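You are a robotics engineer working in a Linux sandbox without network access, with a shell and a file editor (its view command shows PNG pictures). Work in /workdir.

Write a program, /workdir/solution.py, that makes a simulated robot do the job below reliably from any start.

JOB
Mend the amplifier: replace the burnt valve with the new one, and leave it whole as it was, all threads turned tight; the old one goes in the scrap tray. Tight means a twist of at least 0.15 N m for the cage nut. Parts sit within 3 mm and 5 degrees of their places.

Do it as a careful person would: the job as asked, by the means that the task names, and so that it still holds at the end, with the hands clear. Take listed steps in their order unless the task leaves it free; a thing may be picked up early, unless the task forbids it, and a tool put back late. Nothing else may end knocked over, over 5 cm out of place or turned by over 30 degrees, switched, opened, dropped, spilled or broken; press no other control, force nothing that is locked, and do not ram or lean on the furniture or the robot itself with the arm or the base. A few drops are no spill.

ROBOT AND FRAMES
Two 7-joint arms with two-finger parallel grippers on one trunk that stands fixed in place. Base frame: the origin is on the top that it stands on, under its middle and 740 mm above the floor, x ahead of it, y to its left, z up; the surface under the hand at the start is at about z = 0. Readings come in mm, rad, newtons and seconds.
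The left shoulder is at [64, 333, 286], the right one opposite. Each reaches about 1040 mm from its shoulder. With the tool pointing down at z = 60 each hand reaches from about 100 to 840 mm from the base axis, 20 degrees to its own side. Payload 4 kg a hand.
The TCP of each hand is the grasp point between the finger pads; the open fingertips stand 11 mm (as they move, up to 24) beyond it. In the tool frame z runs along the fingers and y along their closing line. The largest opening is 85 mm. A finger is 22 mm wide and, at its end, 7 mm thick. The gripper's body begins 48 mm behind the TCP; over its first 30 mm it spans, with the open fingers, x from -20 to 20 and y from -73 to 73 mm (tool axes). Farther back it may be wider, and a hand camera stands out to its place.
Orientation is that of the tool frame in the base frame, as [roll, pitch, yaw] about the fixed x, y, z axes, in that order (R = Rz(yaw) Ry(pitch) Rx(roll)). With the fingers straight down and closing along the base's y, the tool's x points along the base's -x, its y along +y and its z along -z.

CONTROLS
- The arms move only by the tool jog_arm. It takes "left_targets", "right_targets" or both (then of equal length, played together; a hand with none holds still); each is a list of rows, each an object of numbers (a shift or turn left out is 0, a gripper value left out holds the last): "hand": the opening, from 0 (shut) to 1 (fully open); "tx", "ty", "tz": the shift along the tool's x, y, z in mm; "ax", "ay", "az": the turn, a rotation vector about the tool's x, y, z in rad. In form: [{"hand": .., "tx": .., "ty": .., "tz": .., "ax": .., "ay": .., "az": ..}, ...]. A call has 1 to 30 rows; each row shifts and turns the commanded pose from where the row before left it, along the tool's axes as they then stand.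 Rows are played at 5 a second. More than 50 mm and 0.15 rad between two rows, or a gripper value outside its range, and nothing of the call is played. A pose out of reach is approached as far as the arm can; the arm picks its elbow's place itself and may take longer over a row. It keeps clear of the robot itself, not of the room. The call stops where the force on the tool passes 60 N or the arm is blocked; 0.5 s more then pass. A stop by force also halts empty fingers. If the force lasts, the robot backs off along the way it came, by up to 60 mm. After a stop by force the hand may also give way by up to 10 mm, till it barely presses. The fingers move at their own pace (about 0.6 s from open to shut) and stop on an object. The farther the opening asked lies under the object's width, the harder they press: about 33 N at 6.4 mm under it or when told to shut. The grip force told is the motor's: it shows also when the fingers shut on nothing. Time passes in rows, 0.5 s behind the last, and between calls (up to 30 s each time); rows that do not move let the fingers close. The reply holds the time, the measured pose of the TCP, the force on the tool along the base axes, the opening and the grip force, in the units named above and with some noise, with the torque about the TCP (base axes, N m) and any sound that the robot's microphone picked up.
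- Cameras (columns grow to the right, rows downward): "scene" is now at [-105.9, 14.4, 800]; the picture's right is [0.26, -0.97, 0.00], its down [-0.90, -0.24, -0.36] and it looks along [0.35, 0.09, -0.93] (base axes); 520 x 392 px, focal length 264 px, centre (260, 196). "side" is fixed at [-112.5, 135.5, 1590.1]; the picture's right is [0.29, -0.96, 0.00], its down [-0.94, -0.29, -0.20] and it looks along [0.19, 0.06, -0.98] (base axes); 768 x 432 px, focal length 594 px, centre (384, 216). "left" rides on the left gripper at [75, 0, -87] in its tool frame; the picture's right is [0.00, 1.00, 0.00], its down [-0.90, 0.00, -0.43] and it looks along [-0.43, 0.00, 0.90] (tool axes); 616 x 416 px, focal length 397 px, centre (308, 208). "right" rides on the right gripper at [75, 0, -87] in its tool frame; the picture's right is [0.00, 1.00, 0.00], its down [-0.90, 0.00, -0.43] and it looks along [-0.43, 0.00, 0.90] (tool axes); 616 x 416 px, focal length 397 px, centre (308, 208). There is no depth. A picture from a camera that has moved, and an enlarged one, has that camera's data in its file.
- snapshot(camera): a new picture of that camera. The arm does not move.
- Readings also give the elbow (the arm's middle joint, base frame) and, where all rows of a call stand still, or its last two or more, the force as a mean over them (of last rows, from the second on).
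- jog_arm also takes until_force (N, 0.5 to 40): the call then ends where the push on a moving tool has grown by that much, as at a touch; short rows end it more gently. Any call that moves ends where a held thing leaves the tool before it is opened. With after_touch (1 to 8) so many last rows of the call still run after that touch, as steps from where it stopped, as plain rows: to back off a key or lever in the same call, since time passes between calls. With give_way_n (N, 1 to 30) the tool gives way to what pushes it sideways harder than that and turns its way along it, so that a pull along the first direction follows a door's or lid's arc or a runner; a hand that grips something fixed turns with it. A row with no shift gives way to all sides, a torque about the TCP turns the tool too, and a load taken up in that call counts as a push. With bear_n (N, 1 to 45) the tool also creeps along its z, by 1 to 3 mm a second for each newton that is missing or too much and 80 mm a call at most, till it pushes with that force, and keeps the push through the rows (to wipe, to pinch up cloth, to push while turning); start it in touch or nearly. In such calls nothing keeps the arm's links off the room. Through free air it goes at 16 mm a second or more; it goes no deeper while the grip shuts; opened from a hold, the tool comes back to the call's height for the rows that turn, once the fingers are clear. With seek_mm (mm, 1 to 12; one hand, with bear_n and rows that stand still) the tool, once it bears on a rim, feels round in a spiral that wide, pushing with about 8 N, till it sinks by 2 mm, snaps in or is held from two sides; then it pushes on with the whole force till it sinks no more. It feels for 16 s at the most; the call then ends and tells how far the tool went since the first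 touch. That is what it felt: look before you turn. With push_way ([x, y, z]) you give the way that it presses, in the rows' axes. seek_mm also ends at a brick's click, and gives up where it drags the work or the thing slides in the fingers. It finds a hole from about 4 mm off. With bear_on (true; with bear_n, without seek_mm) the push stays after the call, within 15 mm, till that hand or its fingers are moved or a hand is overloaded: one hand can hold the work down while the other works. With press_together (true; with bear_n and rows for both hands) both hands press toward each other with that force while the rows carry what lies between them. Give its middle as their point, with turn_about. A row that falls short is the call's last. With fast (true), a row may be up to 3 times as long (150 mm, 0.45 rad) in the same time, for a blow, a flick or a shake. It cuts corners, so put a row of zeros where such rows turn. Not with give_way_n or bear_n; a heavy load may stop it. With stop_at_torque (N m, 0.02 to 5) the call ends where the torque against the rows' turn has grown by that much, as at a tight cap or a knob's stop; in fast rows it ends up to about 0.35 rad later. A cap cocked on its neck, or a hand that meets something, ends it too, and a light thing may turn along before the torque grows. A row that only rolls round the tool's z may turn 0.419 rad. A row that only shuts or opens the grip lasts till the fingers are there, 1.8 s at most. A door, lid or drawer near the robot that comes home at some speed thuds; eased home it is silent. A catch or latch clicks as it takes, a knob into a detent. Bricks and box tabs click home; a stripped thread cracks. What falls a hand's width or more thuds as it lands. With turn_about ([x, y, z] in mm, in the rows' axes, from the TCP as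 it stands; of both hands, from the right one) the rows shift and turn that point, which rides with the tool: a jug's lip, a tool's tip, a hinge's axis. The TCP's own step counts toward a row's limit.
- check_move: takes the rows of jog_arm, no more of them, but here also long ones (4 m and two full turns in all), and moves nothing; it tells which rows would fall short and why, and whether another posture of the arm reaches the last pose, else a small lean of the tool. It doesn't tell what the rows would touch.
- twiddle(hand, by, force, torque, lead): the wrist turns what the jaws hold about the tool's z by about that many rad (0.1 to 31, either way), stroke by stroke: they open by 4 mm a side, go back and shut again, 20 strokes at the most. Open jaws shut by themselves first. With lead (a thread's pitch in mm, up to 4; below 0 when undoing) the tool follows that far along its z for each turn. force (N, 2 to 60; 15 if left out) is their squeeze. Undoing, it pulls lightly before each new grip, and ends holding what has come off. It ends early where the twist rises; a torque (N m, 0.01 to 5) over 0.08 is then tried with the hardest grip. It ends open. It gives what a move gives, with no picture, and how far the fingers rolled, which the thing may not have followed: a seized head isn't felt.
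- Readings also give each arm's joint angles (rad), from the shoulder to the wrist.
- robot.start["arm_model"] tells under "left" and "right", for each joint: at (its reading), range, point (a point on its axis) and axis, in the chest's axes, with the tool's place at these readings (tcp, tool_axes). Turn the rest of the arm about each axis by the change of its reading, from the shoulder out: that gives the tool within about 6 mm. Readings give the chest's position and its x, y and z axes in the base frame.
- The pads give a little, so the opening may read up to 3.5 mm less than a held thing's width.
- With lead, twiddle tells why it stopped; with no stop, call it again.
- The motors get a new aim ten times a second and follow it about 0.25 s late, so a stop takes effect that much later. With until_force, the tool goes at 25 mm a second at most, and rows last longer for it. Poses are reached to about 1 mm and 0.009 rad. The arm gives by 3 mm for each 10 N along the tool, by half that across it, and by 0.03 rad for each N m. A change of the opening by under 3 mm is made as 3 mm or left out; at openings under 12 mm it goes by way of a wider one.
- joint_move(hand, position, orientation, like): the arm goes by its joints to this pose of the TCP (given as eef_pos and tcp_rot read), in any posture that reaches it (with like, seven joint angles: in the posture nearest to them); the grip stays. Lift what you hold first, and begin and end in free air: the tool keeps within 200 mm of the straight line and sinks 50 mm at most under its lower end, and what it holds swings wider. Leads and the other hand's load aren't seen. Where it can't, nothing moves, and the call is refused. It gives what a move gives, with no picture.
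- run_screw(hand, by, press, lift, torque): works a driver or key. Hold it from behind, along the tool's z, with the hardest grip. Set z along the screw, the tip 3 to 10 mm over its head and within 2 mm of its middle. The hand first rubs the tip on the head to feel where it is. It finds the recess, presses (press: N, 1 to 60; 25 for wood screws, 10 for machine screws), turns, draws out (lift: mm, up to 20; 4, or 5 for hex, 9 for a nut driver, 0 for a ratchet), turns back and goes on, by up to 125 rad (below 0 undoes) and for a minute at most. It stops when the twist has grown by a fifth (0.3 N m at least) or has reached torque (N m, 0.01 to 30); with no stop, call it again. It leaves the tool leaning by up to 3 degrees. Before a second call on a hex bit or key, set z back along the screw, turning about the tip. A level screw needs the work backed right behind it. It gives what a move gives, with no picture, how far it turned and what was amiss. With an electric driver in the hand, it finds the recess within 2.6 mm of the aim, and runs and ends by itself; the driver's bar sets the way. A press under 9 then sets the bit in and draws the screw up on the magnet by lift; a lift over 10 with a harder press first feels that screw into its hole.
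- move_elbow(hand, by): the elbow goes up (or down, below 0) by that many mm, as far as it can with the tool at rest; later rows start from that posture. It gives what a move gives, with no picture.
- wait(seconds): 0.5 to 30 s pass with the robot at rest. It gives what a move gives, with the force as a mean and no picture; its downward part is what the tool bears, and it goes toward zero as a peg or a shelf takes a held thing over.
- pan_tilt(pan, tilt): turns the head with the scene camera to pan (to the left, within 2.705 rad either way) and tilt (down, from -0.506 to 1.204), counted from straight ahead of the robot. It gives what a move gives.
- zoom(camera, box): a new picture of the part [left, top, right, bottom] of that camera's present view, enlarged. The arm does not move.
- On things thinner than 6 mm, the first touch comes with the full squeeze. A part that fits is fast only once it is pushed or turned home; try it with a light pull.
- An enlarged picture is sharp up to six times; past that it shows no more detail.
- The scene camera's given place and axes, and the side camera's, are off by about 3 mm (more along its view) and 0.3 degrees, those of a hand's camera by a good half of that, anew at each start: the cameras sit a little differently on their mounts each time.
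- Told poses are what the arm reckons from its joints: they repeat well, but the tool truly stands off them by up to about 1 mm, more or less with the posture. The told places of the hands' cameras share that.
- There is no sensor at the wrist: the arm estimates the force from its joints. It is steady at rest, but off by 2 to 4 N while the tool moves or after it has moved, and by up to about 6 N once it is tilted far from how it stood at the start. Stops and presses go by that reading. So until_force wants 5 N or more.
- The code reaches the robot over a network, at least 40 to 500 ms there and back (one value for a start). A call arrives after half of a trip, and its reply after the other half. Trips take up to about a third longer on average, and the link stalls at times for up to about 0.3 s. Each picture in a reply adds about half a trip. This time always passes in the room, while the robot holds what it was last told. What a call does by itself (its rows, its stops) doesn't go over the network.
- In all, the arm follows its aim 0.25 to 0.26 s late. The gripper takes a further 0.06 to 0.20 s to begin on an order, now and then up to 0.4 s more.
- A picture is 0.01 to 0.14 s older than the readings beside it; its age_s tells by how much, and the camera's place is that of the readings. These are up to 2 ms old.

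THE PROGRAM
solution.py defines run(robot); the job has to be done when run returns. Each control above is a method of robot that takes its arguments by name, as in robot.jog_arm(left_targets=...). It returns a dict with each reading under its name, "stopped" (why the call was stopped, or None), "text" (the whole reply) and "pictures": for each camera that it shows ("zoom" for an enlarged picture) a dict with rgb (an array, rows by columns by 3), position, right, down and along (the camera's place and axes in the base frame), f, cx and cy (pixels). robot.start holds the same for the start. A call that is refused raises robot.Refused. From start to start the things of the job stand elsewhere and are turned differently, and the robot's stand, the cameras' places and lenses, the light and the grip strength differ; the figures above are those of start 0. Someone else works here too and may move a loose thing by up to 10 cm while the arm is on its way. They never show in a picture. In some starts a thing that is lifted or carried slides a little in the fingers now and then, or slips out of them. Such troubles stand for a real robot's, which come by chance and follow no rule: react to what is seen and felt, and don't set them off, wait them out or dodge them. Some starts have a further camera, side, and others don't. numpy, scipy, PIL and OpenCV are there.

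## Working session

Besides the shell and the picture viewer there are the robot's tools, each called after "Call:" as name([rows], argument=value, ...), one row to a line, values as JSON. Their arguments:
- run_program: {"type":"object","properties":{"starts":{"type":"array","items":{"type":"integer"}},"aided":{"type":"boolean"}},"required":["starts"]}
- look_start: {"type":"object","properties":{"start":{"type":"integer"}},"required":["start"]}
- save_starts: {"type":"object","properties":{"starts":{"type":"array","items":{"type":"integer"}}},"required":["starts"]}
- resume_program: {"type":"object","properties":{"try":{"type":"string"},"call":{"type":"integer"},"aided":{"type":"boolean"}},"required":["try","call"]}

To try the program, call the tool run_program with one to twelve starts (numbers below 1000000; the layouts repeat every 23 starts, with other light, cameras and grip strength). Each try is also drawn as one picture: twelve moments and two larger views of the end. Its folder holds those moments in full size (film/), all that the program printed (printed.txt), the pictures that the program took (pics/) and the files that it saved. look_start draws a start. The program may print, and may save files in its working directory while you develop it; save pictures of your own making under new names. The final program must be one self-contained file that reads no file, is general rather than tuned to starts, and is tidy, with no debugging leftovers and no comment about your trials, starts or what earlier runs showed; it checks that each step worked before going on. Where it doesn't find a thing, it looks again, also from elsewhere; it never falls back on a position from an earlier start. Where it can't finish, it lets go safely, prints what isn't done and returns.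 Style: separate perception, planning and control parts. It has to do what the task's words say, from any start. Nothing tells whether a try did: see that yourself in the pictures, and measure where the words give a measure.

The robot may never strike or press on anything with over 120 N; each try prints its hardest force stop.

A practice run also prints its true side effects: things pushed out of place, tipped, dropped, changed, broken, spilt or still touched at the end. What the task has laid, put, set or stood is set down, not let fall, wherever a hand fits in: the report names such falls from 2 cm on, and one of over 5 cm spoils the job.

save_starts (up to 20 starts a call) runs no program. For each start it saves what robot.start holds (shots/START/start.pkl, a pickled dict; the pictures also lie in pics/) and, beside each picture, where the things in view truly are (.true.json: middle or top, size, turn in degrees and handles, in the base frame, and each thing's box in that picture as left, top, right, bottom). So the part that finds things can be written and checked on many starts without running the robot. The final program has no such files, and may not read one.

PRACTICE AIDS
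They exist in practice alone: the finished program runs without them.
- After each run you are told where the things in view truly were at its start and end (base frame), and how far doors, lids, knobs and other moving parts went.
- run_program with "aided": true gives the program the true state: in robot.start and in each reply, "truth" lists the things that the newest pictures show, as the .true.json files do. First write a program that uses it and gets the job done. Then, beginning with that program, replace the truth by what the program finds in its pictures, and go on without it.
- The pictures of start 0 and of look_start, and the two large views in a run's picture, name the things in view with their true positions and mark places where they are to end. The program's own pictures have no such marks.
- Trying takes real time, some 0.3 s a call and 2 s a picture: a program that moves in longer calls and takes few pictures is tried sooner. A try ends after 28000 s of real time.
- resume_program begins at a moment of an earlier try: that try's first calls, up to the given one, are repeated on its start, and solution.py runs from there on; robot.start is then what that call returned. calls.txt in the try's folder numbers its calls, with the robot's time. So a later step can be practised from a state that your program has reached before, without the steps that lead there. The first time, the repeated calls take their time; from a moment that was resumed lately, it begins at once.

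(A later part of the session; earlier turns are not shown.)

```bash
cd /workdir/dev; ls; cat build.sh; wc -l src/*; cat src/a_head.py
```

```text
build.sh
cal.json
core.py
crops.py
e1.py
e10.py
e11.py
e12.py
e13.py
e14.py
e15.py
e16.py
e17.py
e18.py
e2.py
e3.py
e4.py
e5.py
e6.py
e7.py
e8.py
e9.py
ends_051.png
f058.png
f233.png
f237.png
f283.png
f294.png
false_053.png
false_left.png
feat.pkl
final.py
geo.py
kin.py
layouts.json
layouts.pkl
leaf.pkl
leaf.png
lg.sh
lib0.py
map7.png
mk237.py
mont.py
old
per.py
probes.py
q.py
recs.pkl
recs.png
seg.sh
side7.png
slip.sh
slips.sh
src
stats.py
sub.py
t1.py
t10.py
t2.py
t20.py
t21.py
t22.py
t23.py
t24.py
t25.py
t26.py
t27.py
t28.py
t29.py
t3.py
t30.py
t4.py
t40.py
t41.py
t42.py
t43.py
t5.py
t50.py
t51.py
t52.py
t53.py
t54.py
t55.py
t56.py
t57.py
t58.py
t59.py
t6.py
t60.py
t61.py
t62.py
t63.py
t64.py
t65.py
t66.py
t67.py
t68.py
t69.py
t7.py
t70.py
t71.py
t72.py
t73.py
t74.py
t75.py
t76.py
t77.py
t78.py
t79.py
t8.py
t80.py
t81.py
t82.py
t83.py
t84.py
t85.py
t86.py
t87.py
t88.py
t89.py
t9.py
t90.py
t91.py
tests
ts.sh
tum.pkl
util.py
v70.png
v73.png
v74.png
verify.py
waits_051.png
x1.py
xs.py
#!/bin/sh
cd /workdir/dev
cat src/a_head.py src/b_perception.py src/c_planning.py > per.py
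cat src/[a-e]_*.py > final.py
if [ "$1" = final ]; then cp final.py ../solution.py; elif [ -n "$1" ]; then cat final.py src/z_dev.py tests/$1.py > ../solution.py; else cat final.py src/z_dev.py > ../solution.py; fi
python3 -m pyflakes final.py 2>/dev/null; python3 -c "import ast;ast.parse(open('/workdir/solution.py').read())"; wc -l final.py
   299 src/a_head.py
   383 src/b_perception.py
   385 src/c_planning.py
   195 src/d_arm.py
   741 src/e_job.py
    85 src/z_dev.py
  2088 total
"""Replace the burnt valve of the amplifier with the new one.

The right arm takes off the cage nuts, the cage, the clamp caps and the clamp, lays the burnt valve in the
scrap tray, plugs in the new one and puts everything back. Lengths are in mm and angles in degrees. A pose
is (x, y, z, yaw) in the base frame, z being the height of the thing's foot.
"""
from collections import namedtuple
from dataclasses import dataclass, replace
from functools import cached_property
from itertools import product

import cv2
import numpy as np
from scipy import ndimage
from scipy.optimize import least_squares
from scipy.spatial.transform import Rotation


class Unfinished(Exception):
    """A step cannot be done."""


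class Lost(Unfinished):
    """A thing cannot be found."""


class Unreachable(Unfinished):
    """The hand cannot get at a thing where it lies."""


class Dropped(Exception):
    """A part has left the fingers, or has fallen off its seat."""


# ======================================================================================================
# Geometry of the parts
# ======================================================================================================

def heading(degrees):
    angle = np.radians(degrees)
    return np.stack([np.cos(angle), np.sin(angle)], -1)


def bearing(vector):
    return float(np.degrees(np.arctan2(vector[1], vector[0])))


def about_z(degrees):
    cos, sin = heading(degrees)
    return np.array([[cos, -sin, 0], [sin, cos, 0], [0, 0, 1]])


def orientation(pose):
    """A thing's axes. After its yaw, the pose of a tumbled thing has a pitch and a roll."""
    return Rotation.from_euler("ZYX", [*pose[3:], 0, 0][:3], degrees=True).as_matrix()


def apart(first, second):
    """Horizontal distance."""
    return float(np.hypot(first[0] - second[0], first[1] - second[1]))


def nearest_angle(angle, wanted, period=180):
    return wanted + (angle - wanted + period / 2) % period - period / 2


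def shifted(pose, x=0.0, y=0.0, z=0.0):
    """A pose moved along its own axes."""
    return pose + np.append(about_z(pose[3]) @ [x, y, z], 0)


# An edge is an array of samples, each a point and a tangent in the part's own frame. A shape is a function
# that gives the edges which a camera at `eye` (in that frame) sees.

def ring(radius, z, x=0.0, y=0.0, arc=(0, 360), count=36):
    way = heading(arc[0] + (arc[1] - arc[0]) * (np.arange(count) + 0.5) / count)
    return np.column_stack([[x, y] + radius * way, np.full(count, z), -way[:, 1], way[:, 0], np.zeros(count)])


def line(start, end, count):
    run = np.subtract(end, start)
    share = (np.arange(count)[:, None] + 0.5) / count
    return np.hstack([start + share * run, np.tile(run / np.linalg.norm(run), (count, 1))])


def oblong(length, width, z, x=0.0, y=0.0, counts=(16, 10)):
    corners = [(x + a * length / 2, y + b * width / 2, z) for a, b in ((-1, -1), (1, -1), (1, 1), (-1, 1))]
    return np.vstack([line(corners[i], corners[(i + 1) % 4], counts[i % 2]) for i in range(4)])


def block(eye, size, z, spacing):
    """The edges that are seen of a block whose middle is at height z."""
    half, edges = np.divide(size, 2), []
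    for axis, signs in product(range(3), product((-1, 1), repeat=2)):
        way, run = np.insert(signs, axis, 0), half * np.eye(3)[axis]
        if np.any((eye - [0, 0, z]) * way > half):
            middle = way * half + [0, 0, z]
            edges.append(line(middle - run, middle + run, max(2, int(size[axis] / spacing))))
    return np.vstack(edges)


def facing_arc(eye, radius, z, width, far=False):
    middle = bearing(eye) + 180 * far
    return ring(radius, z, arc=(middle - width / 2, middle + width / 2), count=20)


def flanks(eye, radius, low, high):
    side = radius * heading(bearing(eye) + 90)
    return np.vstack([line((*way, low), (*way, high), 4) for way in (side, -side)])


def dome(eye, radius, z):
    """The skyline of a half ball whose centre is at height z."""
    sight = eye - [0, 0, z]
    distance = np.linalg.norm(sight)
    across = np.append(heading(bearing(eye) + 90), 0)
    axes = np.array([across, np.cross(sight / distance, across), sight / distance])
    arc = ring(radius * np.sqrt(1 - (radius / distance) ** 2), radius ** 2 / distance, arc=(0, 180), count=20)
    return np.hstack([arc[:, :3] @ axes + [0, 0, z], arc[:, 3:] @ axes])


def bore_shape(_eye):
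    return [ring(3.15, 15)]


def nut_shape(eye):
    return bore_shape(eye) + [ring(12.05, 15)]


def cap_shape(eye):
    return [facing_arc(eye, 8.4, 0, 150), facing_arc(eye, 8.65, 16.6, 150, far=True), flanks(eye, 8.8, 2, 15)]


def clamp_shape(_eye):
    holes = ((3.5, 64), (3.5, -64), (11.4, 28), (11.4, -28))
    return [oblong(151.6, 34, 3, counts=(16, 6))] + [ring(radius, 3, x, count=12) for radius, x in holes]


def cage_shape(_eye):
    return [oblong(225.4, 67.6, 121, counts=(20, 8)), oblong(69, 8.8, 143.7, counts=(12, 6))]


def tumbled_cage_shape(eye):
    """The origin lies in the handle's bar."""
    return [block(eye, (226, 68, 121), -79, 14), block(eye, (70, 9, 9), 0, 5)]


def tumbled_clamp_shape(eye):
    """The origin lies in the handle."""
    return [edge - [0, 0, CLAMP.middle, 0, 0, 0] for edge in clamp_shape(eye)]


def fallen_valve_shape(eye):
    sides = [flanks(eye, 15.4, 13, 32), flanks(eye, 14.6, 36, 56), flanks(eye, 14.6, 56, 76)]
    return sides + [facing_arc(eye, 15.4, 12, 150), facing_arc(eye, 14.6, 75.5, 150)[::2], dome(eye, 14.6, 75.5)]


def valve_shape(eye):
    return [facing_arc(eye, 15.45, 12, 130), facing_arc(eye, 12.95, 35.8, 170), dome(eye, 14.6, 75.5)]


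def socket_shape(_eye):
    return [ring(18.05, 12), ring(3.8, 12, count=16)]


def stand_shape(_eye):
    return [oblong(119.6, 54, 22)]


def tray_shape(_eye):
    return [oblong(159, 118, 35)]


def chassis_shape(_eye):
    """The origin lies between the sockets, x runs along the row of studs and y toward the front."""
    deck = oblong(258.2, 177.4, 55, 0, -44.7, counts=(14, 10))
    capacitors = [ring(9.2, 104, x, -100.7, count=20) for x in (-18, 18)]
    transformers = [oblong(65.3, 29.2, 120.5, x, -96.9, counts=(8, 4)) for x in (-80, 80)]
    return [deck] + capacitors + transformers


def closed_cage_shape(eye):
    cage = [edge + [0, 0, 55, 0, 0, 0] for edge in cage_shape(eye)]
    return cage + [ring(12, 191, x, count=20) for x in (-STUD, STUD)]


def closed_amplifier_shape(eye):
    return chassis_shape(eye)[1:] + closed_cage_shape(eye)


def cylinders(sections, bores):
    """The shape of a part made of cylinders (radius, low, high), with the mouths (radius, z) of its bore."""
    rims = [ring(radius, z, count=int(2.5 * radius)) for radius, *ends in sections for z in ends]
    rims += [ring(radius, z, count=16) for radius, z in bores]

    def shape(eye):
        edges = np.vstack(rims + [flanks(eye, *section) for section in sections])
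        rays = edges[:, None, :3] + np.arange(1, 40, 1.5)[:, None] * eye / np.linalg.norm(eye)
        off_axis, z = np.hypot(rays[..., 0], rays[..., 1]), rays[..., 2]
        hidden = [(off_axis < radius - 0.1) & (z > low) & (z < high) for radius, low, high in sections]
        return [edges[~np.any(hidden, axis=(0, 2))]]

    return shape


def leaning(kind, upright, lean):
    """A round part's shape when it rests on the ground, leaning toward x."""
    turn = orientation([0, 0, 0, 0, lean])
    shift = [0, 0, kind.rest(lean)] - turn @ [0, 0, kind.middle]

    def shape(eye):
        edges = np.vstack(upright((eye - shift) @ turn))
        return [np.hstack([edges[:, :3] @ turn.T + shift, edges[:, 3:] @ turn.T])]

    return shape


STUD, PIN, SOCKET = 96.0, 64.0, 28.0    # their distances from the amplifier's origin


@dataclass(frozen=True, eq=False)
class Kind:
    name: str
    shape: object
    size: tuple
    support: float          # share of its edges that a picture has to confirm
    grip: float = 0.0       # height of the TCP over its foot when it is held
    width: float = 0.0      # opening of the fingers shut on it
    opening: float = 0.0    # opening with which it is approached and left
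    home: float = 0.0       # height of its foot when it is in place
    entered: float = 0.0    # its foot comes below this only if it has found its stud, pin or socket
    rim: float = 0.0        # height of its foot when it has missed them
    middle: float = 0.0     # height over its foot of the point about which it is thought to tip
    handle: float = 0.0     # length of its handle

    @property
    def round(self):
        return self.size[0] == self.size[1]

    def rest(self, lean):
        """The height of its middle over its pose."""
        return {90: self.size[0] / 2, 180: self.size[2] - self.middle}.get(lean, self.middle)


NUT = Kind("cage nut", nut_shape, (24.5, 24.5, 15), 0.6, 27, 23.8, 48, 176, 184, 188, 9.5)
CAGE = Kind("cage", cage_shape, (226, 68, 145), 0.5, 150, 8.8, 40, 55, 59, 70, 139.5, 70)
CAP = Kind("clamp cap", cap_shape, (17, 17, 17.5), 0.7, 27, 16, 35, 146, 152, 157, 9)
CLAMP = Kind("clamp", clamp_shape, (152, 34, 22), 0.5, 30, 6.8, 28, 143, 146.5, 157, 13, 24)
VALVE = Kind("valve", valve_shape, (31, 31, 90), 0.65, 73, 29, 46, 57, 65.5, 69, 55)
STAND = Kind("valve stand", stand_shape, (120, 54, 22), 0.5)
TRAY = Kind("scrap tray", tray_shape, (160, 120, 35), 0.4)
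LEAFLET = Kind("leaflet", None, (200, 420, 265), 0.0)
AMPLIFIER = Kind("amplifier", closed_amplifier_shape, (260, 184, 200), 0.45)

IN_STAND = 10.0     # height of the new valve's foot in its stand
DECK = 55.0         # height of the amplifier's chassis

# The shapes of the round parts by their lean: 0 upright, 90 lying with the top toward x, 180 upside down.
POSTURES = {
    NUT: {lean: leaning(NUT, cylinders([(8.05, 0, 3.4), (12.25, 3.4, 15)], [(3.3, 0), (3.3, 15)]), lean)
          for lean in (0, 90, 180)},
    CAP: {lean: leaning(CAP, cylinders([(8.5, 0, 17.5)], [(2.6, 0)]), lean) for lean in (0, 90, 180)},
    VALVE: {0: valve_shape, 90: leaning(VALVE, fallen_valve_shape, 90)},
}

# For the long parts: their shape when they have tumbled, the length of its bright metal, and likely leans.
TUMBLES = {
    CAGE: (tumbled_cage_shape, CAGE.handle, [(0, roll) for roll in range(-90, 91, 15)]),
    CLAMP: (tumbled_clamp_shape, CLAMP.size[0], list(product(range(-45, 46, 15), (-25, 0, 25)))),
}


@dataclass(eq=False)
class Thing:
    kind: Kind
    pose: np.ndarray = None
    lean: object = 0            # a key of POSTURES, or a long part's (pitch, roll); None while it is not known
    offset: float = None        # its place along the amplifier's row of studs
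    spot: np.ndarray = None     # its place on the table while the amplifier is open

    @property
    def tumbled(self):
        return bool(self.lean) and not self.kind.round

    @property
    def toppled(self):
        """Whether it is the cage, leaning or lying on its long side."""
        return self.kind is CAGE and self.tumbled and abs(self.lean[1]) > max(20, abs(self.lean[0]))

    @property
    def shape(self):
        return POSTURES[self.kind][self.lean] if self.lean and self.kind.round else self.kind.shape

    @property
    def middle(self):
        """From its pose up to its middle."""
        return np.array([0, 0, self.kind.rest(self.lean)])
```

```bash
cd /workdir/dev; cat src/c_planning.py
```

```text
# ======================================================================================================
# Planning
# ======================================================================================================

RIGHT_SHOULDER = np.array([64.0, -333.0, 286.0])
LEFT_SHOULDER = np.array([64.0, 333.0, 286.0])
WRIST = 310.0               # from the TCP back to the wrist joint
CAMERA = np.array([75.0, 0.0, -87.0])   # in the tool's frame
FULL_OPENING = 85.0
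FINGERTIP = 24.0            # how far the nearly shut fingers reach beyond the TCP
CRUISE = 250.0              # at this height the fingertips pass over everything
SHELF_X, SHELF_Z = 320.0, 315.0     # farther out than this, the TCP stays that low: a shelf hangs there
OFF_WALL = 110.0            # so far from the wall, the open hand clears it at any yaw
STROKE = 3.2                # rad that the hand turns a nut with one grip
LEAST_TILT, GREATEST_TILT = -45, 65     # beyond these, the hand would touch the table
ROOMY = 12.0                # with less clearance than this, the hand feels its way
SHALLOW = 8.0               # how much less deeply the toppled cage may be gripped, if its handle lies on something
ASKEW_WIDTH = 21.0          # about how wide a nut or cap is that is held at any odd angle

Box = namedtuple("Box", "pose size")

# A way to pick a thing up. Set down with the hand at `tilt_after`, the thing has the lean `lean_after`.
Grasp = namedtuple("Grasp", "yaw tilt width opening gap tilt_after lean_after merit")


def attitude(yaw, tilt=0.0, roll=0.0):
    """Tool axes: fingers down, the camera toward `yaw`, the fingers then tipped that way by `tilt`."""
    cos, sin = heading(tilt)
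    return about_z(yaw) @ [[cos, 0, sin], [0, -1, 0], [sin, 0, -cos]] @ about_z(roll)


def within_reach(tcp, angles):
    wrist = tcp - WRIST * attitude(*angles)[:, 2]
    return 249 < np.linalg.norm(wrist - RIGHT_SHOULDER) < 700


def greatest_yaw(place):
    """How far the camera may swing round a place before it nears the left shoulder."""
    return bearing(LEFT_SHOULDER[:2] - place[:2]) - 42 if apart(LEFT_SHOULDER, place) < 210 else 175.0


def stroke_range(place):
    return greatest_yaw(place) - np.degrees(STROKE), greatest_yaw(place)


def home_pose(amplifier, kind, offset):
    return shifted(amplifier, offset, z=kind.home)


def working_yaw(kind, home, tilt=0.0):
    """The hand's yaw at a part's place in the amplifier. A tilted hand turns its camera off the studs."""
    if tilt:
        return home[3] - 35
    return min(home[3], greatest_yaw(home)) if kind in (NUT, CAP) else home[3]


def wall_of(free):
    """The x of the wall behind the far edge of the table."""
    return MAP_POINTS[free.sum(1) > 30, 0, 0].max() + 5


def surroundings(free):
    """The trunk, the feet of the arms, and the wall."""
    feet = [Box(np.array([*shoulder[:2], 0, 0]), (85, 85, 340)) for shoulder in (RIGHT_SHOULDER, LEFT_SHOULDER)]
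    return [Box(np.zeros(4), (110, 110, 800)), *feet, Box(np.array([wall_of(free) + 100, 0, 0, 0]), (200, 2000, 800))]


def amplifier_boxes(amplifier, closed):
    """The deck, the capacitors, the transformers, the studs, and the cage or what stands under it."""
    inside = [(226, 68, 176), (69, 9, 200)] if closed else [(152, 34, 165)]
    return ([Box(shifted(amplifier, y=-43), (260, 184, 55)), Box(shifted(amplifier, y=-101), (55, 19, 105))]
            + [Box(shifted(amplifier, offset, -97), (68, 66, 122)) for offset in (-80, 80)]
            + [Box(shifted(amplifier, offset), (6, 6, 191)) for offset in (-STUD, STUD)]
            + [Box(amplifier, size) for size in inside])


def boxes_of(thing):
    length, width, height = thing.kind.size
    if thing.kind is TRAY:
        return ([Box(shifted(thing.pose, x=side * (length / 2 - 2)), (4, width, height)) for side in (-1, 1)]
                + [Box(shifted(thing.pose, y=side * (width / 2 - 2)), (length, 4, height)) for side in (-1, 1)])
    return [Box(thing.pose, thing.kind.size)]


def top_of(box):
    return box.pose[2] + box.size[2]


def distance_to(box, points):
    """From points to a box that stands on the table."""
    local = (points - [*box.pose[:2], 0]) @ about_z(box.pose[3])
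    limits = [box.size[0] / 2, box.size[1] / 2, top_of(box)]
    return np.linalg.norm(np.maximum(np.abs(local) - limits, 0), axis=-1)


def level_gap(box, places, kind):
    """The level gap between a box and a part at these places, its length lying along y."""
    length, width, _ = kind.size
    spine = [np.insert(places + [0, y], 2, 0, axis=-1) for y in np.linspace(-0.5, 0.5, 7) * (length - width)]
    return distance_to(box, np.array(spine)).min(0) - width / 2


def broad(boxes):
    return [box for box in boxes if min(box.size[:2]) > 40]


def level_under(place, boxes):
    """The height of the table or of the highest box at a place."""
    return max([0] + [top_of(box) for box in boxes if distance_to(box, place[:3] * [1, 1, 0]) == 0])


def clear_sight(point, eye, boxes):
    return all(distance_to(box, np.linspace(point, eye, 16)).min() > 0 for box in boxes)


def resting_places(view, pixel, boxes):
    """Where a small thing seen at a pixel may lie: on the table, or on top of a broad box."""
    places = []
    for z in {0} | {top_of(box) for box in broad(boxes) if top_of(box) < view.eye[2] - 80}:
        place = view.meets(pixel, z + 10)
        if level_under(place, boxes) == z and clear_sight(place + [0, 0, 10], view.eye, broad(boxes)):
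            places.append(np.array([*place[:2], z, 0]))
    return places


def clearance(tcp, angles, opening, boxes):
    """The least gap between the hand, taken as a set of balls, and the boxes."""
    half = opening / 2
    finger = [(x, half + y, z, radius) for x in (-6, 6) for y, z, radius in ((3, 19, 5), (6, 7, 7), (6, -10, 8))]
    linkage = [(0, half + 12, -30, 14), (0, half / 2 + 36, -50, 14), (0, 59, -72, 14), (0, 20, -60, 20),
               (0, 22, -88, 21), (18, 18, -116, 14), (-18, 18, -116, 14), (62, 34, -156, 19)]
    body = [(-42, 0, -97, 17), (-42, 0, -112, 17), (81, 0, -100, 21), (58, 0, -115, 12), (62, 0, -156, 19)]
    wrist = [(0, 0, -z, 38 if z < 250 else 50) for z in np.arange(135, WRIST + 1, 25)]
    balls = np.vstack([np.multiply(finger + linkage, [1, side, 1, 1]) for side in (-1, 1)] + [body, wrist])
    centres = tcp + balls[:, :3] @ attitude(*angles).T
    return min((distance_to(box, centres) - balls[:, 3]).min() for box in boxes)


def by_ends(thing, yaw):
    """Whether the hand at this yaw would pinch a long part's handle by its ends."""
    return not thing.kind.round and abs(heading(yaw - thing.pose[3])[0]) < 0.5


def grasp_point(thing, yaw, tilt):
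    """The TCP's place. On a low thing, the fingertips' lower corner stays just off the ground."""
    kind, along = thing.kind, attitude(yaw, tilt)[:, 2]
    if not kind.round:
        deeper = 6 if kind is CAGE and by_ends(thing, yaw) else 0
        return thing.pose[:3] + thing.middle - (kind.grip - kind.middle - deeper) * along
    if not thing.lean and (not tilt or kind is VALVE):
        return thing.pose[:3] + [0, 0, kind.grip]
    sine = heading(tilt)[1]
    return thing.pose[:3] + [*6 * sine * heading(yaw), 1.5 + 11 * abs(sine)] - FINGERTIP * along


def grasp_opening(thing, tcp, angles, width, boxes):
    """The usual opening if there is room for it, else a narrow one; and the hand's clearance with it."""
    narrow = width + 10 + width // 35 * 2.5
    for opening in (narrow if thing.lean and thing.kind.round else max(thing.kind.opening, narrow), narrow):
        gap = clearance(tcp, angles, opening, boxes)
        if gap > ROOMY:
            break
    return opening, gap


def in_sight(thing, tcp, angles, boxes):
    target = thing.pose[:3] + [0, 0, max(thing.middle[2], 20)]
    return clear_sight(target, tcp + attitude(*angles) @ CAMERA, boxes)


def grasp_choices(thing):
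    """Yaws and tilts of the hand, each with the thing's lean away from that yaw (None if held askew)."""
    kind, yaw = thing.kind, thing.pose[3]
    tilts = (0, 12, 30, 45, 60, -12, -30, LEAST_TILT)
    if thing.toppled:       # pinched lightly by the handle's ends, it swings upright as it is lifted
        return [(yaw + turn, tilt, tilt) for turn in (-90, 90) for tilt in (0, -12, 12)]
    if not kind.round:
        pitch, roll = thing.lean or (0, 0)
        across = [(yaw, -pitch, -pitch), (yaw + 180, pitch, pitch)]
        ends = [(yaw + 90, roll, roll), (yaw - 90, -roll, -roll)]
        if not thing.lean:
            return [(way, tilt, 0) for way, _, _ in across + ends for tilt in (0, -15, 15)]
        return across * (abs(roll) <= max(abs(pitch), 10)) + ends * (abs(pitch) <= max(abs(roll), 10))
    if kind is VALVE and thing.lean:
        return [(yaw, 0, -90), (yaw + 180, 0, 90), (yaw + 180, GREATEST_TILT, 90)]
    if kind is VALVE:
        return [(yaw, tilt, 0) for yaw in range(0, 166, 15) for tilt in (0, -6, -12, -18, -24)]
    if thing.lean == 90:
        return [(yaw + turn, tilt, {0: -90, 180: 90}.get(turn)) for turn in range(0, 360, 30) for tilt in tilts]
    return [(yaw, tilt, thing.lean * (1 if tilt > 0 else -1)) for yaw in range(0, 360, 15) for tilt in tilts]


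def turning(kind, tilt, lean):
    """The hand's tilt at which a thing gripped in this way is most nearly upright, and its lean then."""
    greatest = 0 if kind is VALVE else GREATEST_TILT
    options = [(0, 90)] if lean is None else [(tilt - lean + after, abs(after)) for after in (0, 90, -90, 180, -180)]
    return next(option for option in options if LEAST_TILT <= option[0] <= greatest)


def grasps(thing, boxes, failed=()):
    """The ways to pick a loose thing up, the best first: clear of its neighbours, and setting it upright."""
    kind, found = thing.kind, []
    middle_yaw = bearing(thing.pose[:2] - RIGHT_SHOULDER[:2]) + 90
    for yaw, tilt, lean in grasp_choices(thing):
        yaw = nearest_angle(yaw, middle_yaw, 360)
        width = ASKEW_WIDTH if lean is None else kind.handle if by_ends(thing, yaw) else kind.width
        tcp = grasp_point(thing, yaw, tilt)
        opening, gap = grasp_opening(thing, tcp, (yaw, tilt), width, boxes)
        if gap < -3 - SHALLOW * thing.toppled or abs(yaw - middle_yaw) > 165 or not within_reach(tcp, (yaw, tilt)):
            continue
        tilt_after, lean_after = turning(kind, tilt, lean)
        merit = (min(gap, ROOMY) + 5 * min(gap - 4, 0) - 0.03 * abs(yaw - 90) - 0.1 * abs(tilt_after)
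                 - 5 * (abs(tilt) > 5) - 6 * by_ends(thing, yaw) - lean_after / 5
                 - 3 * (lean is None) * abs(heading(2 * (yaw - thing.pose[3]))[1])
                 - 15 * sum(abs(yaw - other.yaw) < 25 and abs(tilt - other.tilt) < 15 for other in failed))
        found.append(Grasp(yaw, tilt, width, opening, gap, tilt_after, lean_after, merit))
    return sorted(found, key=lambda grasp: -grasp.merit)


def upper_side(thing):
    """The middle of a loose thing's upper side, and its outline. The toppled cage's has room to swing upright."""
    if thing.kind.round:
        width, _, height = thing.kind.size
        top = thing.pose[:3] + [0, 0, width if thing.lean == 90 else height]
        return top, ring(width / 2, 8, count=12)[:, :3] + thing.pose[:3]
    top = thing.pose[:3] + thing.middle - 79 * orientation([*thing.pose, *thing.lean])[:, 2] + [0, 0, 34]
    outline = oblong(226, 180, 10, y=50 * np.sign(thing.lean[1]))[:, :3] @ about_z(thing.pose[3]).T
    return top, outline + [*thing.pose[:2], 0]


def is_cramped(thing, boxes, failed):
    """Whether a nut, a cap or the cage on its side had better be dragged into the open before it is gripped."""
    if thing.kind not in (NUT, CAP) and not (thing.toppled and abs(thing.lean[1]) > 60):
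        return False
    top, outline = upper_side(thing)
    hemmed_in = thing.toppled and any(distance_to(box, outline).min() == 0 for box in boxes)
    return top[2] < 110 and (hemmed_in or len(failed) > 2 or not grasps(thing, boxes))


def drags(thing, boxes):
    """The ways to drag a thing by its upper side to where it can be gripped, the best first: TCP, yaw and shift."""
    top, outline = upper_side(thing)
    tcp, level, rated = top + [0, 0, FINGERTIP], outline[0, 2] - 10, []
    if thing.toppled:       # once it is clear, it lies flat
        thing = replace(thing, pose=np.array([*thing.pose[:2], 34 - CAGE.middle, thing.pose[3]]))
    for way, length in product(heading(np.arange(0, 360, 30)), (35, 70, 105) if thing.toppled else (20, 35)):
        shift = np.append(length * way, 0)
        gaps = np.array([distance_to(box, np.linspace(outline, outline + shift, 8)).min(1) for box in boxes])
        room, runs_into = gaps[:, -1].min(), np.any((gaps[:, 0] > 0) & (gaps.min(1) == 0))
        if room < 3 or runs_into or level_under(top + 1.5 * shift, broad(boxes)) < level:
            continue
        gap, yaw = max((min(clearance(place, [yaw], 0, boxes) for place in (tcp, tcp + shift)) - abs(yaw - 90) / 90,
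                        yaw) for yaw in range(0, 166, 15))
        sequels = grasps(replace(thing, pose=thing.pose + np.append(shift, 0)), boxes)
        if gap > -2 and sequels and sequels[0].gap > 0:
            rated.append((sequels[0].merit + min(gap, 4) + min(room, 20) - length / 10, tcp, yaw, shift))
    return [entry[1:] for entry in sorted(rated, key=lambda entry: -entry[0])]


def placings(thing, grasp, boxes):
    """Yaws at which the hand can set a thing down at its spot for a better grasp, each with the thing then."""
    turn = nearest_angle(thing.pose[3] - grasp.yaw, 0, 360)
    if thing.lean != 90 and thing.kind.round:
        turn = 180 * (grasp.tilt_after < grasp.tilt)
    rated = []
    for yaw in range(0, 181, 15) if thing.kind.round else (0, 180) if by_ends(thing, grasp.yaw) else (90,):
        after = replace(thing, pose=np.array([*thing.spot[:3], yaw + turn]), lean=grasp.lean_after)
        tcp, angles = grasp_point(after, yaw, grasp.tilt_after), (yaw, grasp.tilt_after)
        gap, sequels = clearance(tcp, angles, grasp.width + 12, boxes), grasps(after, boxes)
        if gap > 0 and sequels and sequels[0].lean_after < max(after.lean, 90) and within_reach(tcp, angles):
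            merit = min(gap, 20) + sequels[0].merit - 0.03 * abs(yaw - 90) - 0.01 * abs(yaw - grasp.yaw)
            rated.append((merit, yaw, after))
    return [entry[1:] for entry in sorted(rated, key=lambda entry: -entry[0])]


def parking_poses(kind, free, boxes):
    """Places on the bare table, handy for the right arm, with room for the part and the hand, the best first."""
    wish = {CAGE: (485, -30), CLAMP: (400, -330)}.get(kind, (430, -220))
    length, width, height = kind.size
    room = MAP_PITCH * ndimage.distance_transform_edt(np.pad(free, 1))[1:-1, 1:-1]
    room = ndimage.minimum_filter1d(room, 1 + int((length - width) / MAP_PITCH), axis=1) - width / 2
    lack = np.maximum(55 - room, 0)
    for box in boxes:
        gap = level_gap(box, MAP_POINTS, kind)
        lack += np.maximum((90 if max(height, box.size[2]) > 60 else 42) - gap, 0)
        room = np.minimum(room, gap)
    reach = np.linalg.norm(MAP_POINTS - RIGHT_SHOULDER[:2], axis=-1)
    ahead = MAP_POINTS[..., 0]
    usable = (room > 18) & (reach > 270) & (reach < 600) & (ahead > 150) & (ahead <= wall_of(free) - OFF_WALL)
    cost = np.where(usable, np.linalg.norm(MAP_POINTS - wish, axis=-1) + 8 * lack, np.inf)
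    poses = []
    while len(poses) < 10 and cost.min() < np.inf:
        poses.append(np.array([*MAP_POINTS[np.unravel_index(cost.argmin(), cost.shape)], 0, 90]))
        cost[np.linalg.norm(MAP_POINTS - poses[-1][:2], axis=-1) < 70] = np.inf
    return poses


def route(start, goal, height):
    """Positions from start to goal by way of a height, which is given up under the shelf."""
    def raised(point):
        return [*point[:2], height if point[0] <= SHELF_X else min(height, SHELF_Z)]

    points = [raised(start), raised(goal), list(goal)]
    outer = max(start, goal, key=lambda point: point[0])
    if height > SHELF_Z and outer[0] > SHELF_X:
        points.insert(1, [SHELF_X, outer[1], height])
    return points


def low_route(start, goal, kind, hang, boxes):
    """Positions from start to goal on which a part, its foot `hang` under the TCP, just clears the boxes."""
    places = np.linspace(start[:2], goal[:2], 2 + int(apart(start, goal) / 30))
    foot = np.full(len(places), 40.0)
    for box in (box for box in boxes if top_of(box) < CRUISE):
        under_part = level_gap(box, places, kind) < (30 if kind.round else 45)
        under_hand = distance_to(box, np.insert(places, 2, 0, axis=1)) < 130
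        foot = np.max([foot, under_part * (top_of(box) + 14), under_hand * (top_of(box) - hang - 25)], axis=0)
    spacings = np.linalg.norm(places[:, None] - places, axis=-1)
    heights = hang + (foot - 1.5 * np.maximum(spacings - 31, 0)).max(1)
    return np.column_stack([places, np.where(places[:, 0] > SHELF_X, np.minimum(heights, SHELF_Z), heights)])


def extra_height(thing, x):
    """How much higher than other parts the cage is looked at, as it may be perched on the amplifier."""
    return 70 * (thing.kind is CAGE and x <= SHELF_X)


def viewpoints(thing, free, boxes):
    """Poses close over a thing in which the open hand is clear and its camera sees the thing, the best first.

    A lying part is looked at along its axis, which shows its ends, and the toppled cage from over its body.
    """
    place, lowest = thing.pose[:3], 170 if thing.tumbled else 90
    if thing.toppled:
        place, lowest = place - orientation([*thing.pose, *thing.lean])[:, 2] * [80, 80, 0], 220
    along = nearest_angle(thing.pose[3], 90)
    yaws = [along, along + 180] * (thing.lean == 90) + [90, 20, 160, 250] if thing.kind.round else [along]
    rated = []
    for rank, yaw in enumerate(yaws + [along - 90, along + 90] * (not thing.kind.round)):
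        highest = SHELF_Z + extra_height(thing, place[0]) - thing.pose[2] - thing.kind.grip
        for rise in np.arange(min(lowest, highest - 1) if thing.tumbled else lowest, highest, 40):
            tcp = np.minimum(place + [0, 0, thing.kind.grip + rise], [wall_of(free) - OFF_WALL, np.inf, np.inf])
            if (within_reach(tcp, [yaw]) and clearance(tcp, [yaw], FULL_OPENING, boxes) > ROOMY
                    and in_sight(thing, tcp, [yaw], boxes)):
                rated.append((rise + 25 * rank, np.append(tcp, yaw)))
                break
    return [pose for _, pose in sorted(rated, key=lambda entry: entry[0])]


def search_stations(thing, free):
    """Poses of the hand from which to look for a thing, the nearest to its last known place first."""
    x, y = np.clip(thing.pose[:2], [150, -400], [500, 230])
    x = max(x, 280) if y < -200 else x
    places = [(280, -380), (470, -330), (190, -150), (470, -110), (190, 50), (450, 110), (200, 250)]
    stations = ([[x, y + 25, 290, 90], [min(x + 25, 480), y, 290, 20]]
                + [[*place, 300, 90] for place in sorted(places, key=lambda place: apart(place, thing.pose))]
                + [[x, y, 290, min(170, greatest_yaw(np.array([x, y])))]])
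    return [[min(x, wall_of(free) - OFF_WALL), y, z + extra_height(thing, x), yaw] for x, y, z, yaw in stations]


def tray_path(spot, yaw):
    """Waypoints that bring a held valve over a spot in the tray, and nearly lay it down there."""
    stages = ((70, 240, 25, 0), (45, 200, 55, 15), (18, 95, 55, 15), (18, 42, 55, 15))
    return np.array([[*(spot - back * heading(yaw)), z, yaw, tilt, roll] for back, z, tilt, roll in stages])


def tray_paths(tray, boxes):
    """The ways in which the hand can lay the valve in the tray, the best first."""
    rated = []
    for yaw in range(100, 226, 5):
        for along in (0, -12, 12, -24, 24):
            path = tray_path(shifted(tray, along)[:2], yaw)
            tcp, angles = path[-1, :3] + [0, 0, 8], path[-1, 3:]
            gap = clearance(tcp, angles, VALVE.opening, boxes)
            if within_reach(tcp, angles) and gap > -5 and abs(along) + 45 * abs(heading(yaw - tray[3])[0]) < 56:
                rated.append((min(gap, 25) - 0.1 * abs(yaw - 160) - 0.15 * abs(along), path))
    return [path for _, path in sorted(rated, key=lambda entry: -entry[0])]


def probing_offsets(pitch):
    """Where to try for a hole: twice at its reckoned place, then on two rings round that."""
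    rings = [pitch * heading(np.arange(0, 360, 60)), 2 * pitch * heading(np.arange(0, 360, 30))]
    return np.vstack([np.zeros((2, 2))] + rings)
```

```bash
cd /workdir/dev; sed -n 1,380p src/e_job.py
```

```text
# ======================================================================================================
# Control: the job
# ======================================================================================================

LOOKOUTS = (([300, -60, 430], -0.1), ([270, -300, 400], 0.15), ([290, 30, 430], -0.35))   # hand and head
NUT_TORQUE = 0.25
PRESS_LIMIT = 48.0


class Job:
    def __init__(self, robot):
        self.robot = robot
        self.arm = Arm(robot, "right")
        self.mount = np.zeros(6)
        self.amplifier = self.free = None
        self.cage, self.clamp = Thing(CAGE, offset=0), Thing(CLAMP, offset=0)
        self.parts = [Thing(NUT, offset=-STUD), Thing(NUT, offset=STUD), self.cage,
                      Thing(CAP, offset=-PIN), Thing(CAP, offset=PIN), self.clamp]
        self.tray, self.burnt_valve, self.new_valve = Thing(TRAY), Thing(VALVE), Thing(VALVE)
        self.loose = []         # things that are neither in the amplifier nor in the hand
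        self.strays = []        # those of them that have fallen and could not be fetched so far
        self.held = None
        self.lever = None       # from the TCP to the held thing's middle, in the tool's frame
        self.twist = 0.0        # the held thing's yaw less the hand's
        self.slant = 0.0        # the hand's tilt at which the held thing is level
        self.regrasps = 0       # how often a valve has been put back for a better grip

    def steps(self):
        """Each step is its wording, an action and its arguments. The action may return steps to do next."""
        return ([("find the amplifier, the new valve and the tray", self.prepare)]
                + [(f"take off a {part.kind.name}", self.take_off, part) for part in self.parts]
                + [("put the burnt valve in the scrap tray", self.scrap_burnt_valve),
                   ("pick up what has fallen into the amplifier", self.gather),
                   ("plug in the new valve", self.put_in, self.new_valve)]
                + [(f"put back a {part.kind.name}", self.put_back, part) for part in self.parts[::-1]])

    def home(self, thing):
        return home_pose(self.amplifier, thing.kind, thing.offset)

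    def boxes(self, but=None):
        closed = self.cage not in self.loose and self.cage is not self.held
        things = [box for thing in self.loose if thing is not but for box in boxes_of(thing)]
        return surroundings(self.free) + amplifier_boxes(self.amplifier, closed) + things

    def free_spots(self, thing):
        """Places on the table for a thing, other than those chosen so far."""
        taken = [Box(part.spot, part.kind.size) for part in {thing, *self.parts} if part.spot is not None]
        return parking_poses(thing.kind, self.free, self.boxes(but=thing) + taken)

    def choose_spot(self, thing):
        spots = self.free_spots(thing)
        if not spots:
            raise Unfinished(f"there is no room on the table for the {thing.kind.name}")
        thing.spot = spots[0]

    # ---- Looking ----

    def look(self):
        return View(self.robot.snapshot(camera="right")["pictures"]["right"], self.mount)

    def zoom(self, view, place):
        pixel, half = view.project(place[:3]), 80 / view.mm_per_pixel(place)
        corner = np.clip(pixel - half, 0, np.maximum(view.size - 2 * half, 0))
        box = np.minimum([corner, corner + 2 * half], view.size).astype(int).ravel().tolist()
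        return View(self.robot.zoom(camera="right", box=box)["pictures"]["zoom"], self.mount)

    def look_from_head(self, lookout):
        place, pan = lookout
        self.arm.travel(place, [120], height=place[2])
        self.robot.pan_tilt(pan=pan, tilt=1.2)
        return View(self.robot.snapshot(camera="scene")["pictures"]["scene"])

    def look_over_amplifier(self):
        self.arm.travel(shifted(self.amplifier, 35, z=290)[:3], self.amplifier[3:], opening=FULL_OPENING)
        return self.look()

    def prepare(self):
        left = Arm(self.robot, "left")
        for arm in (left, self.arm):
            arm.move([min(arm.aim[0], 300), *arm.aim[1:]])
        left.swing_to_rest()
        if not any(self.survey(self.look_from_head(lookout)) and self.measure_amplifier() for lookout in LOOKOUTS):
            raise Unfinished("the amplifier, the valve stand or the tray was not found")
        self.find(self.new_valve, radius=45)
        for part in sorted(self.parts, key=lambda part: -part.kind.size[0]):
            part.pose = self.home(part)
            self.choose_spot(part)

    def survey(self, view):
        amplifier = find_by_colour(view, AMPLIFIER, is_dark, 130, 180)
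        tray = find_by_colour(view, TRAY, is_orange, 20, 90)
        stand = find_by_colour(view, STAND, is_wood, 22, 90)
        if amplifier is None or tray is None or stand is None:
            return False
        self.amplifier, self.free = amplifier, free_table(view)
        self.tray.pose, self.new_valve.pose = tray, stand + [0, 0, IN_STAND, 0]
        leaflet = Thing(LEAFLET, find_leaflet(view, wall_of(self.free)))
        self.loose = [self.tray, Thing(STAND, stand), self.new_valve] + [leaflet] * (leaflet.pose is not None)
        return True

    def measure_amplifier(self):
        """Look at both nuts from several sides. That fixes the amplifier's pose and the camera's mount."""
        fit = locate(self.look_over_amplifier(), closed_cage_shape, self.amplifier, 25, 5)
        if fit.support < 0.3:
            return False
        sightings, places = [], [home_pose(fit.pose, NUT, offset) for offset in (STUD, -STUD)]
        for index, place in enumerate(places):
            low, high = stroke_range(place)
            for z, yaw in ((265, working_yaw(NUT, place)), (245, high), (218, low)):
                self.arm.travel([*place[:2], z], [yaw], opening=FULL_OPENING if z > 230 else 55)
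                view = self.look()
                nut = locate(view, nut_shape, place, 20)
                if nut.support < 0.45:
                    return False
                bore = refine(view, bore_shape, nut.pose, [3, 3, 0, 0]).pose
                sightings.append((view.picture, index, view.project(bore[:3] + [0, 0, 15])))
        self.mount, (first, second) = calibrate(sightings, [place[:2] for place in places])
        self.amplifier = np.array([*(first + second) / 2, 0, bearing(first - second)])
        return abs(apart(first, second) - 2 * STUD) < 1.5

    def amplifier_moved(self, view):
        """Check the amplifier's pose in a picture, and correct it if it is clearly another."""
        fit = locate(view, chassis_shape, self.amplifier, 8, 2)
        if fit.support < 0.38:
            fit = locate(view, chassis_shape, self.amplifier, 120, 25)
        moved = fit.support > 0.5 and (apart(fit.pose, self.amplifier) > 4.5
                                       or abs(fit.pose[3] - self.amplifier[3]) > 2)
        if moved:
            self.amplifier = fit.pose
        return moved

    def hover(self, thing, foot):
        """Go over a part's home, as high as when its foot is held at `foot`. Returns the picture from there."""
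        kind = thing.kind
        for _ in range(4):
            home = self.home(thing)
            if self.held:
                self.carry([*home[:2], foot], working_yaw(kind, home, self.slant))
            else:
                self.arm.travel([*home[:2], foot + kind.grip], [working_yaw(kind, home)], opening=kind.opening)
            view = self.look()
            if not self.amplifier_moved(view):
                return view
        raise Unfinished("the amplifier does not stay in place")

    def height_in_place(self, thing, view):
        """How far above its home a part is seen to be; None if it is not seen there."""
        kind = thing.kind
        fit = locate_height(view, kind.shape, self.home(thing), 3, kind.rim - kind.home + 1)
        seen = fit.support >= {NUT: 1.0, CAGE: 1.1}.get(kind, 0.7) * kind.support
        return fit.pose[2] - kind.home if seen else None

    def seen_in_place(self, thing, radius):
        """Correct a thing's pose by a new picture. Returns whether it is seen within a radius of it."""
        swing = 15 if thing.lean == 90 else 0 if thing.kind.round else 2 + radius / 3
        fit = locate(self.look(), thing.shape, thing.pose, radius, swing)
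        seen = fit.support >= 0.85 * thing.kind.support
        if seen:
            thing.pose = fit.pose
        return seen

    def go_to_look(self, poses):
        """Take the open hand to each of the poses that it can reach, in turn."""
        for *place, yaw in poses:
            if self.arm.can_follow(self.arm.way_to(place, [yaw])):
                self.arm.travel(place, [yaw], opening=FULL_OPENING)
                yield True

    def is_credible(self, thing, fit):
        """Whether a fit is a good one, and not that of another part."""
        others = [Box(part.pose if part in self.loose else self.home(part), (20, 20, 15)) for part in self.parts
                  if part is not thing and part.kind.round]
        if thing.kind is VALVE:
            others = [Box(self.amplifier, (2 * SOCKET + 30, 30, DECK)), Box(self.tray.pose, TRAY.size)
                      if thing is self.new_valve else Box(self.new_valve.pose, VALVE.size)]
        place = fit.pose[:3] * [1, 1, 0]
        return fit.support >= thing.kind.support and all(distance_to(other, place) > 0 for other in others)

    def identify(self, thing):
        """Look at a thing from close by, from several sides if need be, and take its pose and lean."""
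        boxes = self.boxes(but=thing)
        for _ in self.go_to_look(viewpoints(thing, self.free, boxes)[:3]):
            view, guesses = self.look(), []
            if thing.kind in (NUT, CAP):
                guesses = resting_places(view, view.project(thing.pose[:3] + [0, 0, 10]), boxes)
            fit, lean = max((recognise(view, thing.kind, guess, 20) for guess in guesses or [thing.pose]),
                            key=lambda option: option[0].merit)
            if self.is_credible(thing, fit):
                thing.pose, thing.lean = fit.pose, lean
                return True
        return False

    def sightings(self, thing):
        """The fits and leans with which a new picture seems to show a thing, the surest first."""
        kind, view, boxes = thing.kind, self.look(), self.boxes(but=thing)
        if kind.round:
            radius = kind.size[2] / 2 + 4
            places = [place for pixel in small_things(view, kind.size[0])
                      for place in resting_places(view, pixel, boxes) if self.is_credible(thing, Fit(place, 1, 0))]
            options = [recognise(self.zoom(view, place), kind, place, radius)
                       for place in likeliest(view, kind, places, radius)]
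        else:
            options = [recognise(view, kind, np.append(view.meets(view.centre, 0), 90), 150, least=0.55)]
        return sorted((option for option in options if self.is_credible(thing, option[0])),
                      key=lambda option: -option[0].support)[:2]

    def find(self, thing, radius=12):
        """Look for a loose thing where it was last, and then all over the table."""
        if thing.lean == 0 and any(self.go_to_look(viewpoints(thing, self.free, self.boxes(but=thing)))):
            if self.seen_in_place(thing, radius):
                return
        elif thing.kind.round and self.identify(thing) and (thing.lean != 90 or self.identify(thing)):
            return
        last = thing.pose
        for _ in self.go_to_look(search_stations(thing, self.free)):
            for fit, thing.lean in self.sightings(thing):
                thing.pose = fit.pose
                if self.identify(thing) or (thing.tumbled and fit.support > 0.82):
                    return
            self.arm.unwind()
        thing.pose, thing.lean = last, None
        raise Lost(f"the {thing.kind.name} was not found")

    # ---- Holding ----

    def held_pose(self):
        foot = self.arm.position + self.arm.axes @ self.lever - self.held.middle
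        return np.append(foot, self.arm.yaw + self.twist)

    def note_hold(self, pose):
        self.lever = self.arm.axes.T @ (pose[:3] + self.held.middle - self.arm.position)
        self.twist = nearest_angle(pose[3] - self.arm.yaw, 0, 360 if self.held.lean else 180)

    def watch_hold(self, view):
        """See how far the held part has slid in the fingers. Returns whether it was made out."""
        kind = self.held.kind
        fit = locate_held(view, self.held, self.held_pose(), self.arm.yaw)
        seen = fit.support >= kind.support * (1.0 if kind is VALVE else 0.8)
        if seen:
            self.note_hold(fit.pose)
        return seen

    def check_hold(self, valve, view):
        """A valve that has slid far down in the fingers is put back where it stood, to be taken anew."""
        foot, seen = self.held_pose()[2], self.watch_hold(view)
        slid = self.held_pose()[2] < foot - 10 or self.arm.width < self.arm.held_width - 0.6
        if not slid and (seen or valve is self.burnt_valve or self.regrasps >= 2):
            return
        self.regrasps += 1
        if apart(self.held_pose(), valve.pose) > 10:
            self.lever[2] += 0 if seen else 30
            self.carry(valve.pose[:3] + [0, 0, 30], nearest_angle(valve.pose[3] - self.twist, 90))
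            self.bring(valve.pose + [0, 0, 25, 0])
        self.arm.feel(valve.pose[2] + VALVE.grip - 5)
        self.arm.grip(VALVE.opening)
        self.arm.rise(40, step=15)
        raise Dropped

    def tcp_height(self, foot):
        """The TCP's height at which the held part's foot is at this one."""
        return foot + self.arm.position[2] - self.held_pose()[2]

    def way_to_carry(self, foot, yaw):
        """Waypoints that bring the held part's foot to a place. It is kept low, so that it can't fall far."""
        arm, kind = self.arm, self.held.kind
        hang = self.held.middle - attitude(yaw, self.slant) @ self.lever
        if (self.slant or arm.angles[1]) and kind is not CAGE:
            return arm.way_to(foot[:3] + hang, [yaw, self.slant], max(CRUISE, 212 + hang[2]))
        if abs(heading(arm.yaw + self.twist)[0]) > 0.5 or abs(yaw - arm.yaw) > 60:
            length, _, height = kind.size
            kind = replace(kind, size=(length, length, height))     # as it turns, it sweeps a disc
        points = low_route(arm.position, foot[:3] + hang, kind, hang[2], self.boxes())
        angles = np.linspace([arm.angles[0], self.slant], [yaw, self.slant], len(points))
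        return [*np.column_stack([points, angles]), foot[:3] + hang]

    def carry(self, foot, yaw):
        self.arm.move(*self.way_to_carry(foot, yaw), step=40)

    def bring(self, pose):
        """Move the held part to a pose close by."""
        now = self.held_pose()
        turn = None if self.held.kind.round else self.arm.yaw + nearest_angle(pose[3] - now[3], 0)
        self.arm.settle(self.arm.position + pose[:3] - now[:3], turn)

    def take_hold(self, thing, width):
        """Shut the fingers. Returns whether the thing, of this width, is between them."""
        opening = self.arm.width
        self.arm.grip(0)
        if abs(self.arm.width - width) > (10 if width == ASKEW_WIDTH else 5 if thing.tumbled else 2.5):
            self.arm.grip(opening)
            return False
        self.held, self.arm.held_width, self.slant = thing, self.arm.width, self.arm.angles[1]
        self.note_hold(thing.pose)
        return True

    def let_go(self, opening):
        self.arm.unload()
        self.held = None
        self.arm.grip(opening)

    def descend_on(self, thing, yaw=None):
        """Lower the open hand round a thing. Returns whether it got deep enough."""
        goal = grasp_point(thing, *self.arm.angles[:2])
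        self.arm.settle(goal + [0, 0, 30], yaw)
        if self.arm.feel(goal[2], force=8, step=5) and self.arm.feel(goal[2], force=8):
            if not thing.toppled or self.arm.position[2] > goal[2] + SHALLOW:
                return False
            goal[2] = self.arm.position[2] + 4
        self.arm.settle(goal, yaw)
        return True

    def reach_for(self, thing, failed):
        """Bring the open hand over a loose thing, for the best grasp that the arm can do. Returns that grasp."""
        for grasp in grasps(thing, self.boxes(but=thing), failed)[:60]:
            tcp = grasp_point(thing, grasp.yaw, grasp.tilt)
            wary = grasp.gap <= ROOMY or thing.tumbled
            hover = [*tcp[:2], max(tcp[2] + 35, CRUISE * wary)]
            way = self.arm.way_to(hover, [grasp.yaw, grasp.tilt])
            if self.arm.can_follow(way + [tcp]):
                self.arm.move(*way, opening=grasp.opening)
                if wary:
                    self.arm.settle(hover)
                    self.arm.feel(tcp[2] + 35, force=10, step=10)
                return grasp
        raise Unreachable(f"the {thing.kind.name} lies where the hand cannot get at it")

    def under_hand(self, thing, radius):
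        """Whether a thing is seen in its place, or cannot be made out there from so close."""
        if thing.lean and thing.kind not in (NUT, CAP):
            return True
        hidden = not in_sight(thing, self.arm.position, self.arm.angles, self.boxes(but=thing))
        return self.seen_in_place(thing, radius) or hidden

    def grasp_loose(self, thing, grasp):
        """Take a thing that lies under the open hand, and lift it. Returns whether that worked."""
        arrived = self.arm.position[2] < grasp_point(thing, grasp.yaw, grasp.tilt)[2] + 39
        if arrived and self.under_hand(thing, 12):
            any_yaw = thing.kind.round and thing.lean != 90 or grasp.width == ASKEW_WIDTH
            yaw = None if any_yaw else nearest_angle(thing.pose[3], grasp.yaw, 90)
            if self.descend_on(thing, yaw) and self.under_hand(thing, 3) and self.take_hold(thing, grasp.width):
                if self.under_hand(thing, 3) or thing.lean or not thing.kind.round:
                    self.note_hold(thing.pose)
                    self.loose.remove(thing)
                    if thing.toppled:
                        self.arm.lift_loosely(140)
                    else:
                        self.arm.rise(30 - min(thing.pose[2], 0), step=10)
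                    return True
                self.let_go(grasp.opening)
        self.arm.rise(60, step=20)
        return False

    def drag_clear(self, thing):
        """Press the shut fingertips on a thing and drag it into the open. Returns whether there was a way to."""
        for tcp, yaw, shift in drags(thing, self.boxes(but=thing))[:5]:
            way = self.arm.way_to([*tcp[:2], CRUISE], [yaw])
            if self.arm.can_follow(way + [tcp, tcp + shift]):
                self.arm.move(*way, opening=0)
                self.arm.feel(tcp[2] + 25, force=10, step=10)
                self.arm.settle([*tcp[:2], self.arm.position[2]])
                self.arm.feel(tcp[2] - 5)
                if self.arm.position[2] < tcp[2] + 12:
                    self.arm.wipe(shift, 12)
                    thing.pose, thing.lean = thing.pose + np.append(0.8 * shift, 0), None
                self.arm.rise(60, step=10)
                return True
        return False

    def pick_up(self, thing):
        """Get a loose thing upright into the hand. One that has fallen over is turned, set down and taken anew."""
        failed = []
        for _ in range(10):
            self.arm.unwind()
            last = thing.pose
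            self.find(thing)
            if apart(last, thing.pose) > 10:
                failed.clear()
            if is_cramped(thing, self.boxes(but=thing), failed) and self.drag_clear(thing):
                failed.clear()
                continue
```

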